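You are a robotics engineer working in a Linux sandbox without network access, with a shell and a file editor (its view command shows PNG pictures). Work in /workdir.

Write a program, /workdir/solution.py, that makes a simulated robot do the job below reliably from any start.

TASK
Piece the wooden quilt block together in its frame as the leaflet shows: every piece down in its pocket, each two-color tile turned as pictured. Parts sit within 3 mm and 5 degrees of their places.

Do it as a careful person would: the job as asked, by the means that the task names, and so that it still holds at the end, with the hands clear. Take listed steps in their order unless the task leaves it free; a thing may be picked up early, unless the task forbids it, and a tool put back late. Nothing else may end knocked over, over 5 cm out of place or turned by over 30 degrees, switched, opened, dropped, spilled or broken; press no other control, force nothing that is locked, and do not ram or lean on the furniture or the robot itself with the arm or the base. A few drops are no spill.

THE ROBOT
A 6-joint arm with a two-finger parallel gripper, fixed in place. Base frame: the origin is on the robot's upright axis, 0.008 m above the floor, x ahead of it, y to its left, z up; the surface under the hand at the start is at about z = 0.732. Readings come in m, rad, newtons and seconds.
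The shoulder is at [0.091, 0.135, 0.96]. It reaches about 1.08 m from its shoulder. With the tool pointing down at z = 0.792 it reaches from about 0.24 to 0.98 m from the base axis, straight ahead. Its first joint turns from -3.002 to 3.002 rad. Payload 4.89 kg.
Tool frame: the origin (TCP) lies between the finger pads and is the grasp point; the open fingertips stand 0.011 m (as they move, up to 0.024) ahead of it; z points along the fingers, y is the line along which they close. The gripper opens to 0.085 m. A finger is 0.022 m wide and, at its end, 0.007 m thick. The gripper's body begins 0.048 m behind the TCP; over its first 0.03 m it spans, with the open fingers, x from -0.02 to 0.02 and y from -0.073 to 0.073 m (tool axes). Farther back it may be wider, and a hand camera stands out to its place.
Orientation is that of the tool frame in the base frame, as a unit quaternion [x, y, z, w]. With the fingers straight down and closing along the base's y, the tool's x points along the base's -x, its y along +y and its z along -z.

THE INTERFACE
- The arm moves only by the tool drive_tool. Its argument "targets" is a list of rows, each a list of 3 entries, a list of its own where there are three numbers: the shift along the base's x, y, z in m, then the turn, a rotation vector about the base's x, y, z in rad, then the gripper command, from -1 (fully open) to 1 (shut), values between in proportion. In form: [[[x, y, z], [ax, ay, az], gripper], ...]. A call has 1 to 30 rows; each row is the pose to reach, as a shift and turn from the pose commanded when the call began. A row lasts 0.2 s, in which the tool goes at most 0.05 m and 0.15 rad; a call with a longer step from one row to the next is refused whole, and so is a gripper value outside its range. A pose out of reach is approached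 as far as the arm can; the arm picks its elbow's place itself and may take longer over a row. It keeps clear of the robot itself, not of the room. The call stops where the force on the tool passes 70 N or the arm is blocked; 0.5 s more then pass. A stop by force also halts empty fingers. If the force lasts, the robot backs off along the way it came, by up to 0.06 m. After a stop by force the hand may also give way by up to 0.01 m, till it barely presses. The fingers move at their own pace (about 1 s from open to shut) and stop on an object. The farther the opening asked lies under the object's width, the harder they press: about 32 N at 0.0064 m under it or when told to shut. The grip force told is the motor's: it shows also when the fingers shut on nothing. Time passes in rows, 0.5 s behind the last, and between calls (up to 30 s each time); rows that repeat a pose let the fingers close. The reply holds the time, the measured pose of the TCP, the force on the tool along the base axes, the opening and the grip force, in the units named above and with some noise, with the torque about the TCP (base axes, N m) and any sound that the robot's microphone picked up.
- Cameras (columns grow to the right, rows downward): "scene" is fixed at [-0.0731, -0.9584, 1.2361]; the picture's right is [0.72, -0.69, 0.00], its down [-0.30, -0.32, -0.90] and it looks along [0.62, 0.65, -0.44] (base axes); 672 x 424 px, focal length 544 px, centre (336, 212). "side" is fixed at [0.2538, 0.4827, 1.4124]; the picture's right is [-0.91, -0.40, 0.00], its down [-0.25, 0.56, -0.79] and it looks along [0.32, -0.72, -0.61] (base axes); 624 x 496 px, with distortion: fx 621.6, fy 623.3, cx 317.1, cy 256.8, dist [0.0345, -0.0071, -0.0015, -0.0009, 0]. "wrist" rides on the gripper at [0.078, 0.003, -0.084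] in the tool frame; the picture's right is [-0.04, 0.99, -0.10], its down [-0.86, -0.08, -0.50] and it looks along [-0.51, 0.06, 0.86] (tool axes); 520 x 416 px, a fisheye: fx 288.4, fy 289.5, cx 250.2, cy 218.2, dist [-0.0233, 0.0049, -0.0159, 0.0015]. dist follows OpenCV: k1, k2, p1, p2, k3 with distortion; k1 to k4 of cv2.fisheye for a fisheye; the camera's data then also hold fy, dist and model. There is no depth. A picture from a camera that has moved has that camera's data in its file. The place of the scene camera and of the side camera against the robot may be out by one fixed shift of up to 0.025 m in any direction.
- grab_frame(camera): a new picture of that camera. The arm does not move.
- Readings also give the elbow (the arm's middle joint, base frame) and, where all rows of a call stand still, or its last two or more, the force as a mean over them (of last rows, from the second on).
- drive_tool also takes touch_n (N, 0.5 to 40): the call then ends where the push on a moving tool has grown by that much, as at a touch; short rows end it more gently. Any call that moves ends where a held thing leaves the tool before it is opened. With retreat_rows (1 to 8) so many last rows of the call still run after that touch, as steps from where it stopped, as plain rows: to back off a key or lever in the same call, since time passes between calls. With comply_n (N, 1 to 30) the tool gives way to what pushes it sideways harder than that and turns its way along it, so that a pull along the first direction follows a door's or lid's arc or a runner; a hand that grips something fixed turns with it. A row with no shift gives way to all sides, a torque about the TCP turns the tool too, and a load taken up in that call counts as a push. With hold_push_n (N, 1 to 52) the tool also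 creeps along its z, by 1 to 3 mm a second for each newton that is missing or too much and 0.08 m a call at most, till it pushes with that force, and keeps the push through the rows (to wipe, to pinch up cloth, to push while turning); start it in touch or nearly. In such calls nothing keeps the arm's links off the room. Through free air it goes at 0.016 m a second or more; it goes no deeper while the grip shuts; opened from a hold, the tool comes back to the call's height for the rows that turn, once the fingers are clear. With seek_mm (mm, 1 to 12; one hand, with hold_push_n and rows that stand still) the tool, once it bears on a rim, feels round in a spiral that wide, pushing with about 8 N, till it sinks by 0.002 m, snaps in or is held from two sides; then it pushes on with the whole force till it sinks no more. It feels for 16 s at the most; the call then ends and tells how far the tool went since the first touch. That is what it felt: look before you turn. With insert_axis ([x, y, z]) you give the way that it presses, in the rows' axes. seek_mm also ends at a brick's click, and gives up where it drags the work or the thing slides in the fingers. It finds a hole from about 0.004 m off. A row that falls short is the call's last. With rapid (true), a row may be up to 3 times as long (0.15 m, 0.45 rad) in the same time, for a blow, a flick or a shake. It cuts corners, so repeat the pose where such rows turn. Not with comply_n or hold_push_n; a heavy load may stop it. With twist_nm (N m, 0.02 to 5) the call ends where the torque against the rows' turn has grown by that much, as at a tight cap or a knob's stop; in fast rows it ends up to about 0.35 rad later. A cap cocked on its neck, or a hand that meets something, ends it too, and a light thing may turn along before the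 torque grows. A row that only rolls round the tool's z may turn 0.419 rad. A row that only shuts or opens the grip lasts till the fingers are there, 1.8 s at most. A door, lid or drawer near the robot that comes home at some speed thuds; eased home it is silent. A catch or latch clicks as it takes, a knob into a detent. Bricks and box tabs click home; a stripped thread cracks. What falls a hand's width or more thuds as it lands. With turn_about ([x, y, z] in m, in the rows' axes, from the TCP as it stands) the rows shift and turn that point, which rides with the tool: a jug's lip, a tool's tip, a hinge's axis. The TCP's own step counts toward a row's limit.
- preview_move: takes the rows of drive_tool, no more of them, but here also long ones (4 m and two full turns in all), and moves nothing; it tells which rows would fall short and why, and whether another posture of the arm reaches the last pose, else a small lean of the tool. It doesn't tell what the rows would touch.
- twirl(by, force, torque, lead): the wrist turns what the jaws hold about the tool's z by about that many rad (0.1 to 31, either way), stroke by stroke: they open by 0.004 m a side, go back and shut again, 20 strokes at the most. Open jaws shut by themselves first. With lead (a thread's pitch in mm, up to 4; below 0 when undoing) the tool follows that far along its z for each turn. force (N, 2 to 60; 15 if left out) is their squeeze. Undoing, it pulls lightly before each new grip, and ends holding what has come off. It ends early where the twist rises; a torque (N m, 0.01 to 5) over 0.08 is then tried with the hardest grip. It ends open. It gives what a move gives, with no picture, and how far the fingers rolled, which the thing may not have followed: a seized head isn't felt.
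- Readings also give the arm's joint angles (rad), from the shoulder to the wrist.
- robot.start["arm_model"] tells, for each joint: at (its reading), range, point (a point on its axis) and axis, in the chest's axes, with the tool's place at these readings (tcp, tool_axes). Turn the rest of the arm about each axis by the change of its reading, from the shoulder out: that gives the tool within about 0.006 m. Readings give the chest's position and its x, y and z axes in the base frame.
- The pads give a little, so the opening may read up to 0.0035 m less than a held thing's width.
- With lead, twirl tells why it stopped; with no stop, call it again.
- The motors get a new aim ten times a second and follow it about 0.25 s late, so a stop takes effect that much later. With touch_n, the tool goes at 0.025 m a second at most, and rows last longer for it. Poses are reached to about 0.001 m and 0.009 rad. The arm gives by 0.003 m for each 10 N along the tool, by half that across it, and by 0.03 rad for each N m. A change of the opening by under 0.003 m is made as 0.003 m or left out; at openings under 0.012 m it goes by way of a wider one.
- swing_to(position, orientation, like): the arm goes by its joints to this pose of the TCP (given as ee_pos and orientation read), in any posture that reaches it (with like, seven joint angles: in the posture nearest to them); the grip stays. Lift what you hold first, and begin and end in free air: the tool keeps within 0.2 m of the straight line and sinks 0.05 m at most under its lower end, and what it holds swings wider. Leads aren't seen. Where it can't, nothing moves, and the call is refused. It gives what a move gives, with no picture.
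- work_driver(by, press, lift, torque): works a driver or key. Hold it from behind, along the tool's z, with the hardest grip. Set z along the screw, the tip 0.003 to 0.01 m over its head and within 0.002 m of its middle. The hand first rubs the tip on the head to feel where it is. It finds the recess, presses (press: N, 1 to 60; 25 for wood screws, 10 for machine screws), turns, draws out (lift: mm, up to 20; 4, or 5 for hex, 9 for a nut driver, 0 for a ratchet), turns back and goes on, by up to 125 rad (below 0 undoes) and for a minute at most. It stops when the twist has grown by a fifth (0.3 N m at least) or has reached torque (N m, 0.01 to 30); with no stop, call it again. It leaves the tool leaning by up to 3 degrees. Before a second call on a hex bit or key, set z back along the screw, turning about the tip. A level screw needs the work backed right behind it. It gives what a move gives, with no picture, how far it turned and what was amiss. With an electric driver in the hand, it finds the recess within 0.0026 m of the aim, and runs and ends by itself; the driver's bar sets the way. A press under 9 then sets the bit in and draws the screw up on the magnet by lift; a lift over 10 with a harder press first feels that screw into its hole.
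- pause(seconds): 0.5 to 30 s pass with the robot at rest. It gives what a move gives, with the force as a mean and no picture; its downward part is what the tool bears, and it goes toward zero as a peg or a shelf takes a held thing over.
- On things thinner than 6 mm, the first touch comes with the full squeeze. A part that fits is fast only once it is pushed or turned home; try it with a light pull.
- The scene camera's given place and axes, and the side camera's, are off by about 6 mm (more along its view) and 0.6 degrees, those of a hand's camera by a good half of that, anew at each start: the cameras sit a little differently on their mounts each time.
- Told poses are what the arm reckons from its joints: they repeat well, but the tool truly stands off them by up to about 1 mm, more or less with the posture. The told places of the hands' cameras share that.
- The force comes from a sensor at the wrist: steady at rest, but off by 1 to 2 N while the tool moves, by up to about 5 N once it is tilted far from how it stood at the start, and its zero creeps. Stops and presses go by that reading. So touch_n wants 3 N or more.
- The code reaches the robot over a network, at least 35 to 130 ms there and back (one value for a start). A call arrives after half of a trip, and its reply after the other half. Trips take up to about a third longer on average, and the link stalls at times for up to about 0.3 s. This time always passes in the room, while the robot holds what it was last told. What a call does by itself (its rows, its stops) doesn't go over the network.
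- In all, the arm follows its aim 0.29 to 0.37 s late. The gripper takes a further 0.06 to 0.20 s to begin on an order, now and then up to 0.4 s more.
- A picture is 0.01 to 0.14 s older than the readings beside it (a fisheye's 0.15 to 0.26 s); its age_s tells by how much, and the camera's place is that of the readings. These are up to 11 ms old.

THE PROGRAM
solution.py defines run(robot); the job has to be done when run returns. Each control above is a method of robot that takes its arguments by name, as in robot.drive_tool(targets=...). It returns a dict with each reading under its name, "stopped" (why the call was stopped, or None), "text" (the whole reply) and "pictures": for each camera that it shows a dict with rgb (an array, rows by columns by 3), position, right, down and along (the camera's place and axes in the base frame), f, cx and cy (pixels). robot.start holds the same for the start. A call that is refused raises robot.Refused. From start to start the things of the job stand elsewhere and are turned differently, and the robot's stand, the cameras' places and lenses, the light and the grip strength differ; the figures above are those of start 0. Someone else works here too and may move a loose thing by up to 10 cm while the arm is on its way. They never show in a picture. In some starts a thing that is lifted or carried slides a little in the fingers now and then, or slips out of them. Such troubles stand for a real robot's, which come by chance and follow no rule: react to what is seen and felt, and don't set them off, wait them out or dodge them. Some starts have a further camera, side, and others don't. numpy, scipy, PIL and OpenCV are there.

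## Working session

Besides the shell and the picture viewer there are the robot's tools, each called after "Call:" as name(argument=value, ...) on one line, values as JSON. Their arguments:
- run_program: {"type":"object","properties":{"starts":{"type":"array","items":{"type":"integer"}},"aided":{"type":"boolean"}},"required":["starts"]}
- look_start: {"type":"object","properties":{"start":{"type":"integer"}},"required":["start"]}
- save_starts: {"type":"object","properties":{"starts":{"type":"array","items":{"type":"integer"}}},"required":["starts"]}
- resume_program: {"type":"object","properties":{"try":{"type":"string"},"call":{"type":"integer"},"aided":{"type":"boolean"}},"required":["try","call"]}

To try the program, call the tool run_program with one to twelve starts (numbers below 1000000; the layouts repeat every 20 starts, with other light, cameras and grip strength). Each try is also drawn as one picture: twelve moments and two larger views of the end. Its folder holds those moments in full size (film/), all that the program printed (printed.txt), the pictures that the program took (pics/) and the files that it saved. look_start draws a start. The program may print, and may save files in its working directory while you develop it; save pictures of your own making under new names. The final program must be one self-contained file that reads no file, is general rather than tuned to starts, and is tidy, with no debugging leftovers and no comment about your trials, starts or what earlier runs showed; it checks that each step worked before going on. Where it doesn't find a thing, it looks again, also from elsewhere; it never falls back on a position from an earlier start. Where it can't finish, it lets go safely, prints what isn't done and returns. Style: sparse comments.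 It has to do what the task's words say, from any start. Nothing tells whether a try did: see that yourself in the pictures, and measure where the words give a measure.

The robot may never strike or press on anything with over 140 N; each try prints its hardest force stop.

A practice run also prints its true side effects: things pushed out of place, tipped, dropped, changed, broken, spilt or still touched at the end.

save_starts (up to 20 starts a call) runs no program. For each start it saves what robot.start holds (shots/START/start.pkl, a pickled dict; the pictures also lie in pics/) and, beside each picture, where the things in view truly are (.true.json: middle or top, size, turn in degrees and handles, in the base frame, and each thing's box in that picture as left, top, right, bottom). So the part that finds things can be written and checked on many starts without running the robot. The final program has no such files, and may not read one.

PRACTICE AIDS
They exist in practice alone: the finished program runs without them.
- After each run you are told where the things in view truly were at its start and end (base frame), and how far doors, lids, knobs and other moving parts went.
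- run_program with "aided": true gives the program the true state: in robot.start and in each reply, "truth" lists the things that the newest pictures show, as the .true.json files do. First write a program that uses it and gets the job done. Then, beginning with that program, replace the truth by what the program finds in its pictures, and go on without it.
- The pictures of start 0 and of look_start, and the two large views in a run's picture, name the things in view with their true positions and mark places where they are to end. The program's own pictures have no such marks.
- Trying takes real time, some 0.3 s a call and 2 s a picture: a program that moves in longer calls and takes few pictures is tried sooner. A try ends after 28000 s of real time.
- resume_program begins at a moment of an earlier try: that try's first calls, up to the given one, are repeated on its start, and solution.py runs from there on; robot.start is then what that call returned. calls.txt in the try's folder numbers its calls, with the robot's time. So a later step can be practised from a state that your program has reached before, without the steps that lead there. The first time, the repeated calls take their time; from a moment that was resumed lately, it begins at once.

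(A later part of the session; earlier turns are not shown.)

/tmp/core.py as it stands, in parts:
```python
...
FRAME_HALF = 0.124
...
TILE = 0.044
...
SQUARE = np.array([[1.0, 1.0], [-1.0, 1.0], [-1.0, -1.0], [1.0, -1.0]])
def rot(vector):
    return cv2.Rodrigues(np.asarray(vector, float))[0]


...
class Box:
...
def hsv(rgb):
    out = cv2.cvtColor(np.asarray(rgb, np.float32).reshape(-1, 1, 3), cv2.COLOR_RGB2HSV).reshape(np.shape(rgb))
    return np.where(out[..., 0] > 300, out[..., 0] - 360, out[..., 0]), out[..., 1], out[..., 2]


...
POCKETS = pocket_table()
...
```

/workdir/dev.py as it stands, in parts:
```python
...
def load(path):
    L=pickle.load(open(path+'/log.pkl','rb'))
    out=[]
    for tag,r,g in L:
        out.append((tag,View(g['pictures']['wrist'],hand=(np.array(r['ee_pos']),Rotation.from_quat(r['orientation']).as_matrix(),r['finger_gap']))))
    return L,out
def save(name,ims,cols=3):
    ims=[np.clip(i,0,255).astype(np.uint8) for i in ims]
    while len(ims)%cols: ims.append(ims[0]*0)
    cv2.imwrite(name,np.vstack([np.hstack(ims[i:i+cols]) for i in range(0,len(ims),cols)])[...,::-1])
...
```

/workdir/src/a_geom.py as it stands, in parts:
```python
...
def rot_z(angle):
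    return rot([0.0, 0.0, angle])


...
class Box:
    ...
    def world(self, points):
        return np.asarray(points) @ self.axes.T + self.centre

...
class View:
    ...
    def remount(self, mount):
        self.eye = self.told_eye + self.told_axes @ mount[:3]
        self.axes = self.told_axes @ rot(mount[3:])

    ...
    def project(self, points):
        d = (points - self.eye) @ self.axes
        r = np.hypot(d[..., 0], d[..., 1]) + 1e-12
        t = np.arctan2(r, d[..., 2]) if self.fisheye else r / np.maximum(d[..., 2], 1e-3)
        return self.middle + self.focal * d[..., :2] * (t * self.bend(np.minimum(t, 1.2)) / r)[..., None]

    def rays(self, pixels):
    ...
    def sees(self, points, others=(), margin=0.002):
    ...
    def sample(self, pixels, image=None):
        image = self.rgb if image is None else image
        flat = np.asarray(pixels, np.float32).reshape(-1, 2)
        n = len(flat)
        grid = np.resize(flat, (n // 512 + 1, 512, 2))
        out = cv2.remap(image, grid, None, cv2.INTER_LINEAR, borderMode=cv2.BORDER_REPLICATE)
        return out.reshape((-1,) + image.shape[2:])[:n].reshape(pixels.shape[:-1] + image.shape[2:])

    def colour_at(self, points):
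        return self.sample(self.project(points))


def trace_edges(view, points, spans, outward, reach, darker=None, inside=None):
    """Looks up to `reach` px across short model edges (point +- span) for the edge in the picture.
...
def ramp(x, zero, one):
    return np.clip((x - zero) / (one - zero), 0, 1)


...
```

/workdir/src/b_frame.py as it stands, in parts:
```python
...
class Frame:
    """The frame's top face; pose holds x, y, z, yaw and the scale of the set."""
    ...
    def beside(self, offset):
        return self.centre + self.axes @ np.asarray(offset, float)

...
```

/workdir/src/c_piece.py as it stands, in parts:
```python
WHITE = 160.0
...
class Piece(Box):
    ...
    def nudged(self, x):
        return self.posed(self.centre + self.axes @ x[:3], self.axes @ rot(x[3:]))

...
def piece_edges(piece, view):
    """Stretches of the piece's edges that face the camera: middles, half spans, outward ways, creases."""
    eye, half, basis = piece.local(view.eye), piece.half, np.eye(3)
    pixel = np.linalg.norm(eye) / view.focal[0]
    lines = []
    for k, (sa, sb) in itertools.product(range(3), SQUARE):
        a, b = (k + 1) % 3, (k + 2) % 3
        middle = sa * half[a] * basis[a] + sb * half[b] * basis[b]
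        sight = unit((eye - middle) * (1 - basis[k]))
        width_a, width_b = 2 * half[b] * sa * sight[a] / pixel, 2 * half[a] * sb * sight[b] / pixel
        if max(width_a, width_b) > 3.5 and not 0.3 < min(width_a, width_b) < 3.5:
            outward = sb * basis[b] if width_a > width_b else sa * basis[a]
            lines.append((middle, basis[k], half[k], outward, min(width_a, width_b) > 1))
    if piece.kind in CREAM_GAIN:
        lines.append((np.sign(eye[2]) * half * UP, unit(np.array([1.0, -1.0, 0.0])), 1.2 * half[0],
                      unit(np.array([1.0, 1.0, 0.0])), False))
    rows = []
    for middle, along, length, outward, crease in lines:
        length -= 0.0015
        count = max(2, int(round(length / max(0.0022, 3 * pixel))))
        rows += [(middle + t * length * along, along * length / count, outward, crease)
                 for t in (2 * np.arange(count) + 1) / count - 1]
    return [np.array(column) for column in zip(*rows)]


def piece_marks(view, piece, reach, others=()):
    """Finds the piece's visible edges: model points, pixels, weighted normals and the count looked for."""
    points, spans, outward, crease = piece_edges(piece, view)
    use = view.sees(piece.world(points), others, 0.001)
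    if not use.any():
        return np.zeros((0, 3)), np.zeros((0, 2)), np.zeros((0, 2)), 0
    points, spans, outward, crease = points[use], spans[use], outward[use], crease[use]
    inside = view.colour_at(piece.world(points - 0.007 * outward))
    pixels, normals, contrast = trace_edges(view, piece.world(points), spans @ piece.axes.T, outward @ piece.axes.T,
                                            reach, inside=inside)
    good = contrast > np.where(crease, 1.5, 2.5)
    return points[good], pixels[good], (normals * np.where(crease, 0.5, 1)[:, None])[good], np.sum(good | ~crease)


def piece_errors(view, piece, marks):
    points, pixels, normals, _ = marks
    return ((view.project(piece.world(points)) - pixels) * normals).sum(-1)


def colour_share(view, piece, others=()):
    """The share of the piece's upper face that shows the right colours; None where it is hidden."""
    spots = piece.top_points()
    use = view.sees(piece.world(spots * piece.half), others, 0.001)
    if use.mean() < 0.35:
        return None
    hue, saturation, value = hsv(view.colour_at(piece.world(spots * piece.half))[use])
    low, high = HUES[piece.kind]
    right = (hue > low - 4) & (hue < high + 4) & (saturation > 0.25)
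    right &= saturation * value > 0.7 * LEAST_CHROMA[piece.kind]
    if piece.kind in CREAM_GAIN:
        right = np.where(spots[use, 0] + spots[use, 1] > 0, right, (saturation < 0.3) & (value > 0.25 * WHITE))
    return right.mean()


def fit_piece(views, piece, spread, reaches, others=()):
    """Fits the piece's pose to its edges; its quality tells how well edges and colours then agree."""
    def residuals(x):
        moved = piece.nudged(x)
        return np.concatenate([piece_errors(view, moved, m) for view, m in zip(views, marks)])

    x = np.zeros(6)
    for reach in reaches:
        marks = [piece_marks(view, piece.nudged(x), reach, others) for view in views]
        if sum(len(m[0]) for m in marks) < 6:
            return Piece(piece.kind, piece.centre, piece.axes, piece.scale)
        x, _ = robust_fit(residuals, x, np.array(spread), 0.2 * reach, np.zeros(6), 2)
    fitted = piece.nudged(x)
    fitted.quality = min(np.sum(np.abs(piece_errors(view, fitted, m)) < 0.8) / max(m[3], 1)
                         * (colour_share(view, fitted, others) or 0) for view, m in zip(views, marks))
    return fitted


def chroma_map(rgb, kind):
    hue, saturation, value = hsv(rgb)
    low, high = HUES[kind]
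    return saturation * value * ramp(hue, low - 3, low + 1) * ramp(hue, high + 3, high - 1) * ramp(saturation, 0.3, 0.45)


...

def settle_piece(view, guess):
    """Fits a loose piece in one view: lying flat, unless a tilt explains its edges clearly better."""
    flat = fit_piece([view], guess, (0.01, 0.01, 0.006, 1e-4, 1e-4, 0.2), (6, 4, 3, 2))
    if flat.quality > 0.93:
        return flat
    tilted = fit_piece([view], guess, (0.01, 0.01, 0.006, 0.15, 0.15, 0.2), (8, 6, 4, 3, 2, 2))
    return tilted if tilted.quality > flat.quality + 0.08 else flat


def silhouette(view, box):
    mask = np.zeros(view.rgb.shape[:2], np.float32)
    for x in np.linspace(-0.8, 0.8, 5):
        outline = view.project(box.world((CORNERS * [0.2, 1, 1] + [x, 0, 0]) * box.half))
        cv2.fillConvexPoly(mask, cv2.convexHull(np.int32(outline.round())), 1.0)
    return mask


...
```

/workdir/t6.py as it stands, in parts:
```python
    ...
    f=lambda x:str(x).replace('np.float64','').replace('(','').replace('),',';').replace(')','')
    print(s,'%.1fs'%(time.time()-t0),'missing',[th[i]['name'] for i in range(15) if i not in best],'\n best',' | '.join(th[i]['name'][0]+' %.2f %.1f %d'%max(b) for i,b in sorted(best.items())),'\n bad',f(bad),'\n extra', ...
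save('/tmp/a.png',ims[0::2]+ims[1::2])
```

View /tmp/a.png

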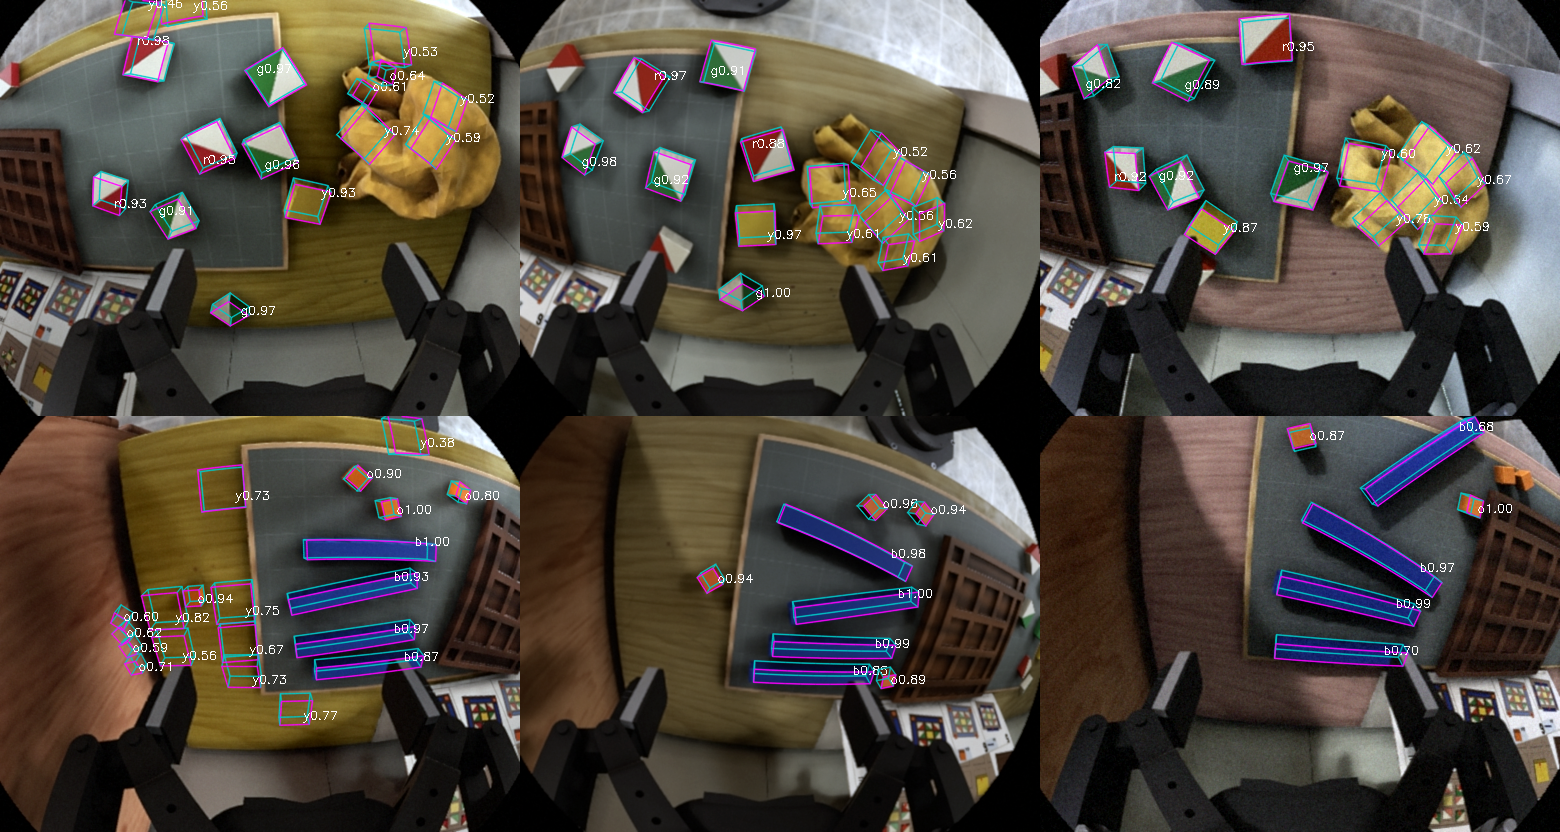

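```bash
cd /workdir; python - <<'E'
s=open('src/c_piece.py').read()
a=s.index('    rows = []\n    for middle');b=s.index('def colour_share')
s=s[:a]+'''    rows = []
    for index, (middle, along, length, outward, crease) in enumerate(lines):
        length -= 0.0015
        count = max(2, int(round(length / max(0.0022, 3 * pixel))))
        rows += [(middle + t * length * along, along * length / count, outward, crease, index)
                 for t in (2 * np.arange(count) + 1) / count - 1]
    return [np.array(column) for column in zip(*rows)]


class PieceMarks:
    """Where the visible edges of a piece lie in a view."""

    def __init__(self, view, piece, reach, others=()):
        self.view, self.count = view, 0
        edges = piece_edges(piece, view)
        use = view.sees(piece.world(edges[0]), others, 0.001) if edges else np.zeros(0, bool)
        if not use.any():
            return
        self.points, spans, outward, self.crease, self.line = (column[use] for column in edges)
        inside = view.colour_at(piece.world(self.points - 0.007 * outward))
        self.pixels, self.normals, contrast = trace_edges(view, piece.world(self.points), spans @ piece.axes.T,
                                                          outward @ piece.axes.T, reach, inside=inside)
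        self.weight = np.where(self.crease, 0.5 * (contrast > 1.5), contrast > 2.5)
        self.count = np.count_nonzero(self.weight)

    def errors(self, piece):
        if not self.count:
            return np.zeros(0)
        return self.weight * ((self.view.project(piece.world(self.points)) - self.pixels) * self.normals).sum(-1)

    def support(self, piece):
        """How much of each outline edge lies in place and parts two clearly different colours, on average."""
        if not self.count or self.crease.all():
            return 0.0
        inner, outer = (self.view.sample(self.pixels + shift * self.normals) for shift in (-2.5, 2.5))
        step = np.linalg.norm(inner - outer, axis=-1) / (np.linalg.norm(inner, axis=-1) + 10)
        good = (self.weight > 0) * (np.abs(self.errors(piece)) < 1.0) * ramp(step, 0.12, 0.27)
        return np.mean([good[self.line == k].mean() for k in np.unique(self.line[~self.crease])])


'''+s[b:]
s=s.replace("np.concatenate([piece_errors(view, moved, m) for view, m in zip(views, marks)])","np.concatenate([m.errors(moved) for m in marks])")
s=s.replace("[piece_marks(view","[PieceMarks(view").replace("sum(len(m[0]) for m in marks) < 6","sum(m.count for m in marks) < 6")
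a=s.index('    fitted.quality = min');b=s.index('    return fitted')
s=s[:a]+'''    fitted.quality = min(m.support(fitted) * (colour_share(m.view, fitted, others) or 0) for m in marks)
'''+s[b:]
a=s.index('def settle_piece');b=s.index('def silhouette')
s=s[:a]+'''def slide_strip(view, strip):
    """Moves a strip along its length to where it covers most blue."""
    shifts = np.arange(-0.03, 0.0301, 0.001)
    spine = np.array([(x, 0, z) for x in np.linspace(-1, 1, 161) for z in (-1, 1)]) * strip.half
    points = strip.world(spine + shifts[:, None, None] * [1, 0, 0])
    blue = ramp(chroma_map(view.colour_at(points), "blue"), 5, 15)
    cover = np.where(view.sees(points), blue, 1).sum(1)
    return strip.nudged(np.array([shifts[cover > cover.max() - 1.5].mean(), 0, 0, 0, 0, 0]))


def settle_piece(view, guess, others=()):
    """Fits a loose piece in one view: lying flat, unless a tilt explains its edges clearly better."""
    level, free = (0.01, 0.01, 0.003, 1e-4, 1e-4, 0.2), (0.01, 0.01, 0.004, 0.15, 0.15, 0.2)
    if guess.kind == "blue":
        guess = slide_strip(view, fit_piece([view], guess, level, (6, 4), others))
    flat = fit_piece([view], guess, level, (6, 4, 3, 2), others)
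    if flat.quality > 0.95:
        return flat
    tilted = fit_piece([view], guess, free, (8, 6, 4, 3, 2, 2), others)
    return tilted if tilted.quality > flat.quality + 0.08 else flat


'''+s[b:]
open('src/c_piece.py','w').write(s)
s=open('t6.py').read()
s=s[:s.index("    print(s,")]+'''    print(s,'%.1fs'%(time.time()-t0),'missing',[th[i]['name'] for i in range(15) if i not in best],'\\n best',' | '.join(th[i]['name'][0]+' %.2f %.0f %d'%max(b) for i,b in sorted(best.items())),'\\n extra',' '.join(e[0]+str(e[-1])[1:] for e in sorted(extra,key=lambda e:(e[0],-e[-1]))))
save('/tmp/a.png',ims[0::2]+ims[1::2])
'''
open('t6.py','w').write(s)
E
python t6.py
cat > src/d_leaflet.py <<'E'
def white_gain(view):
    """Channel gains that turn the leaflet's paper into a neutral WHITE."""
    _, saturation, value = hsv(view.rgb)
    pale = saturation < 0.4
    paper = view.rgb[pale & (value >= np.percentile(value[pale], 80))]
    return np.float32(WHITE / np.median(paper, 0))


def sheet_axes(yaw, lean):
    """Axes of a sheet that leans back from the robot: into it, to its left, and up it."""
    return rot_z(yaw) @ rot([0.0, lean, 0.0])


def find_plan(view, frame):
    """Finds the leaflet's picture of the whole block, the one farthest to the right.

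    Returns a function that gives the pixels of points on that picture, in the frame's own measures.
    """
    step, radius = 0.0015, 52
    sheet = Box(frame.beside([0.14, 0, -0.02]), sheet_axes(frame.yaw, 0.35), np.zeros(3))
    up, left = np.meshgrid(np.arange(-0.08, 0.3, step), np.arange(-0.33, 0.33, step), indexing="ij")
    points = sheet.world(np.stack([0 * up, left, up], -1))
    flat = view.colour_at(points) * view.sees(points)[..., None]
    maps = {kind: np.float32(ramp(chroma_map(flat, kind), 15, 35) * ramp(hsv(flat)[1], 0.45, 0.6))
            for kind in ("blue", "yellow", "orange")}
    keys = {"yellow": [(0, 0)], "blue": [(2, 0), (-2, 0), (0, 2), (0, -2)],
            "orange": list(itertools.product((-2, 2), repeat=2))}
    offsets = np.stack(np.mgrid[-radius:radius + 1, -radius:radius + 1], -1) * step
    hits = []
    for size, stretch, turn in itertools.product(np.geomspace(0.22, 0.52, 18), (0.88, 1, 1.14), (-0.1, -0.05, 0, 0.05, 0.1)):
        warp = rot_z(turn)[:2, :2] * [size, size * stretch]
        local = offsets @ np.linalg.inv(warp).T
        score = 0
        for kind, weight in (("blue", 0.7), ("yellow", 0.3)):
            on = np.any([(np.abs(local - POCKETS[k][0]) < POCKETS[k][1]).all(-1) for k in keys[kind]], 0)
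            off = ~on & (np.abs(local).max(-1) < 1.15 * FRAME_HALF)
            score = score + weight * cv2.matchTemplate(maps[kind], np.float32(on / on.sum() - off / off.sum()), cv2.TM_CCORR)
        at = np.unravel_index(np.argmax(score), score.shape)
        hits.append((score[at], np.add(at, radius), warp))
    top = max(hit[0] for hit in hits)
    if top < 0.45:
        return None
    right = min(hit[1][1] for hit in hits if hit[0] > 0.75 * top)
    _, at, warp = max((hit for hit in hits if abs(hit[1][1] - right) < 15), key=lambda hit: hit[0])
    cells = np.stack(np.mgrid[:up.shape[0], :up.shape[1]], -1)
    local = step * (cells - at) @ np.linalg.inv(warp).T
    model, seen = [], []
    for kind in keys:
        for middle, half in (POCKETS[k] for k in keys[kind]):
            weight = chroma_map(flat, kind) * (np.abs(local - middle) < half + 0.015).all(-1)
            patch = weight > max(0.55 * weight.max() if kind == "orange" else 0, 15)
            if patch.any():
                model.append(middle)
                seen.append([left[patch].mean(), up[patch].mean()])
    homography = cv2.findHomography(np.array(model), np.array(seen), cv2.RANSAC, 0.002)[0] if len(model) > 6 else None
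    if homography is None:
        return None

    def pixels(spots):
        on_sheet = cv2.perspectiveTransform(np.array(spots, float)[None], homography)[0]
        return view.project(sheet.world(np.insert(on_sheet, 0, 0, axis=1)))
    return pixels


def read_tiles(view, pixels):
    """Colour of each two-colour tile and the quarter turns to its coloured corner; None if unclear."""
    tiles = {}
    spots = np.array([(x, y) for x in np.linspace(-0.7, 0.7, 8) for y in np.linspace(-0.7, 0.7, 8)])
    for key in itertools.product((-1, 0, 1), repeat=2):
        if key == (0, 0):
            continue
        rgb = view.sample(pixels(POCKETS[key][0] + spots * TILE / 2))
        fits = [np.corrcoef(np.clip(spots @ corner, -0.3, 0.3), -rgb.min(-1))[0, 1] for corner in SQUARE]
        turns = int(np.argmax(fits))
        if not fits[turns] > 0.7:
            return None
        red, green, _ = rgb[spots @ SQUARE[turns] > 0.3].mean(0)
        tiles[key] = ("red" if red > green else "green", turns)
    return tiles if sum(kind == "red" for kind, _ in tiles.values()) == 4 else None


def locate_leaflet(views, anchor_view, pixels, frame):
    """The sheet as a box: the plane through the plan picture on which the views agree best."""
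    ray = anchor_view.rays(pixels([[0, 0]]))[0]
    spots = np.array([(0, y, z) for y in np.arange(-0.04, 0.25, 0.003) for z in np.arange(-0.035, 0.13, 0.004)])
    greys = [cv2.GaussianBlur(view.rgb.min(-1), (0, 0), 1.5) for view in views]

    def sheet(x):
        return Box(anchor_view.eye + x[0] * ray, sheet_axes(x[1], x[2]), np.zeros(3))

    def agreement(x):
        points = sheet(x).world(spots)
        shades = [view.sample(view.project(points), grey) for view, grey in zip(views, greys)]
        return sum(both.sum() * np.corrcoef(shades[i][both], shades[j][both])[0, 1] for i, j, both in pairs)

    reach = (frame.beside([0.16, 0, 0]) - anchor_view.eye) @ frame.axes[:, 0] / (ray @ frame.axes[:, 0])
    best = np.array([reach, frame.yaw, 0.35])
    seen = [view.sees(sheet(best).world(spots), margin=0.006) for view in views]
    pairs = [(i, j, seen[i] & seen[j]) for i, j in itertools.combinations(range(len(views)), 2)
             if (seen[i] & seen[j]).sum() > 100]
    steps, counts = np.array([0.006, 0.04, 0.08]), (12, 6, 1)
    for _ in range(4):
        best = max((best + steps * k for k in itertools.product(*(range(-n, n + 1) for n in counts))), key=agreement)
        steps, counts = steps / 2, (2, 2, 2)
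    plane = sheet(best)
    plane.q = agreement(best) / sum(p[2].sum() for p in pairs); plane.x = best
    return plane


E
cat > t7.py <<'E'
from dev import *
res=pickle.load(open('/tmp/cal.pkl','rb'))
ims=[]
for s in (22,3,5,12,16,19):
    L,V=load(f'runs/004_start{s}')
    pose,m=res[s];fr=Frame(pose)
    g=white_gain(V[11][1])
    for t,v in V: v.remount(m); v.rgb=v.rgb*g
    t0=time.time()
    for k in (11,12):
        px=find_plan(V[k][1],fr); T=px and read_tiles(V[k][1],px)
        print(s,k,T and ''.join(a[0]+str(b) for a,b in T.values()),end='  ')
    t1=time.time()
    p=locate_leaflet([V[k][1] for k in (6,7,11,12)],V[12][1],px,fr)
    r=V[12][1].rays(px([[0,.124],[0,-.124]])); e=V[12][1].eye; P=e+r*((p.centre-e)@p.axes[:,0]/(r@p.axes[:,0]))[:,None]
    print((160/g).round(),((p.centre-fr.centre)@fr.axes).round(3),np.degrees(p.x[1:]-[fr.yaw,0]).round(1),'q %.2f size %.4f'%(p.q,np.linalg.norm(P[0]-P[1])),'%.1f %.1f'%(t1-t0,time.time()-t1))
    up,left=np.meshgrid(np.arange(.25,-.1,-.001),np.arange(.35,-.15,-.001),indexing='ij')
    ims.append(V[11][1].colour_at(p.world(np.stack([0*up,left,up],-1))))
save('/tmp/a.png',ims)
E
python t7.py
```

```text
22 9.4s missing [] 
 best y 1.00 2 1 | g 1.00 1 0 | r 0.98 1 0 | b 1.00 3 0 | o 1.00 1 3 | g 1.00 3 0 | r 1.00 2 0 | b 1.00 10 0 | o 1.00 2 0 | g 0.97 2 0 | r 1.00 4 0 | b 1.00 7 0 | o 1.00 1 0 | g 0.97 1 0 | r 0.83 4 1 
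 extra b.92 b.87 b.85 o.92 o.8 o.75
3 9.5s missing [] 
 best y 0.87 3 15 | g 1.00 2 0 | r 0.98 4 0 | b 1.00 2 0 | o 1.00 3 0 | g 0.97 3 0 | r 1.00 3 0 | b 1.00 2 0 | o 1.00 3 0 | g 0.97 2 0 | r 0.97 2 9 | b 1.00 6 0 | o 1.00 3 0 | g 1.00 2 0 | r 1.00 3 0 
 extra b.94 b.85 b.75 b.7 o.0 o.0 o.94 o.92 o.57 y.56 y.55 y.54
5 8.0s missing [] 
 best y 1.00 4 4 | g 0.95 3 0 | r 1.00 1 0 | b 0.99 3 3 | o 0.93 3 0 | g 1.00 3 0 | r 1.00 1 0 | b 1.00 5 3 | o 1.00 4 0 | g 0.91 1 0 | r 0.98 2 0 | b 0.99 7 0 | o 1.00 1 2 | g 1.00 2 0 | r 0.98 1 0 
 extra b.0 b.0 b.94 b.71 o.83 o.82
12 6.7s missing [] 
 best y 1.00 1 0 | g 0.97 2 4 | r 0.95 1 0 | b 1.00 2 0 | o 1.00 2 0 | g 0.97 1 0 | r 0.98 0 0 | b 1.00 11 0 | o 1.00 2 0 | g 1.00 3 1 | r 0.99 3 3 | b 1.00 9 0 | o 1.00 4 3 | g 1.00 1 0 | r 0.87 1 0 
 extra b.0 b.96 b.89 b.87 o.0 o.8 o.73
16 8.1s missing [] 
 best y 1.00 1 0 | r 1.00 3 0 | g 0.99 1 0 | b 0.93 10 6 | o 0.87 6 4 | r 1.00 2 0 | g 1.00 3 0 | b 1.00 1 0 | o 1.00 3 0 | r 1.00 2 0 | g 0.97 4 0 | b 1.00 2 0 | o 0.99 3 4 | r 1.00 3 0 | g 0.99 2 1 
 extra b.0 b.99 b.92 b.53 o.0 o.89 y.61 y.56 y.51
19 5.9s missing [] 
 best y 1.00 4 0 | g 0.61 3 0 | r 1.00 3 0 | b 1.00 3 0 | o 1.00 4 0 | g 0.46 3 13 | r 1.00 5 0 | b 1.00 10 0 | o 1.00 4 0 | g 0.84 0 0 | r 1.00 5 1 | b 1.00 5 0 | o 1.00 3 0 | g 0.97 4 1 | r 1.00 3 0 
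 extra b.0 b.0 b.71 b.71 o.0 o.98 o.92 y.53
22 11 r0g3r3g0g2r1g1r2  22 12 r0g3r3g0g2r1g1r2  [163. 149. 136.] [ 0.187 -0.097  0.041] [13.2 14.3] q 0.99 size 0.0913 3.1 1.5
3 11 r0g3r3g0g2r1g1r2  3 12 r0g3r3g0g2r1g1r2  [157. 151. 140.] [ 0.165 -0.129  0.041] [ 3.4 15.5] q 0.95 size 0.0905 2.8 1.7
5 11 r0g3r3g0g2r1g1r2  5 12 r0g3r3g0g2r1g1r2  [149. 152. 136.] [ 0.169 -0.174  0.039] [-1.7 13.8] q 0.98 size 0.0909 2.5 1.7
12 11 r0g3r3g0g2r1g1r2  12 12 r0g3r3g0g2r1g1r2  [192. 182. 159.] [ 0.155 -0.152  0.04 ] [-0.3 15.5] q 0.96 size 0.0907 2.4 1.8
16 11 g0r3g3r0r2g1r1g2  16 12 g0r3g3r0r2g1r1g2  [154. 142. 132.] [ 0.157 -0.152  0.038] [ 0.  14.9] q 0.92 size 0.0915 3.3 2.0
19 11 r0g3r3g0g2r1g1r2  19 12 r0g3r3g0g2r1g1r2  [184. 176. 166.] [ 0.142 -0.152  0.04 ] [-2.3 14.9] q 0.96 size 0.0912 3.6 2.6
```

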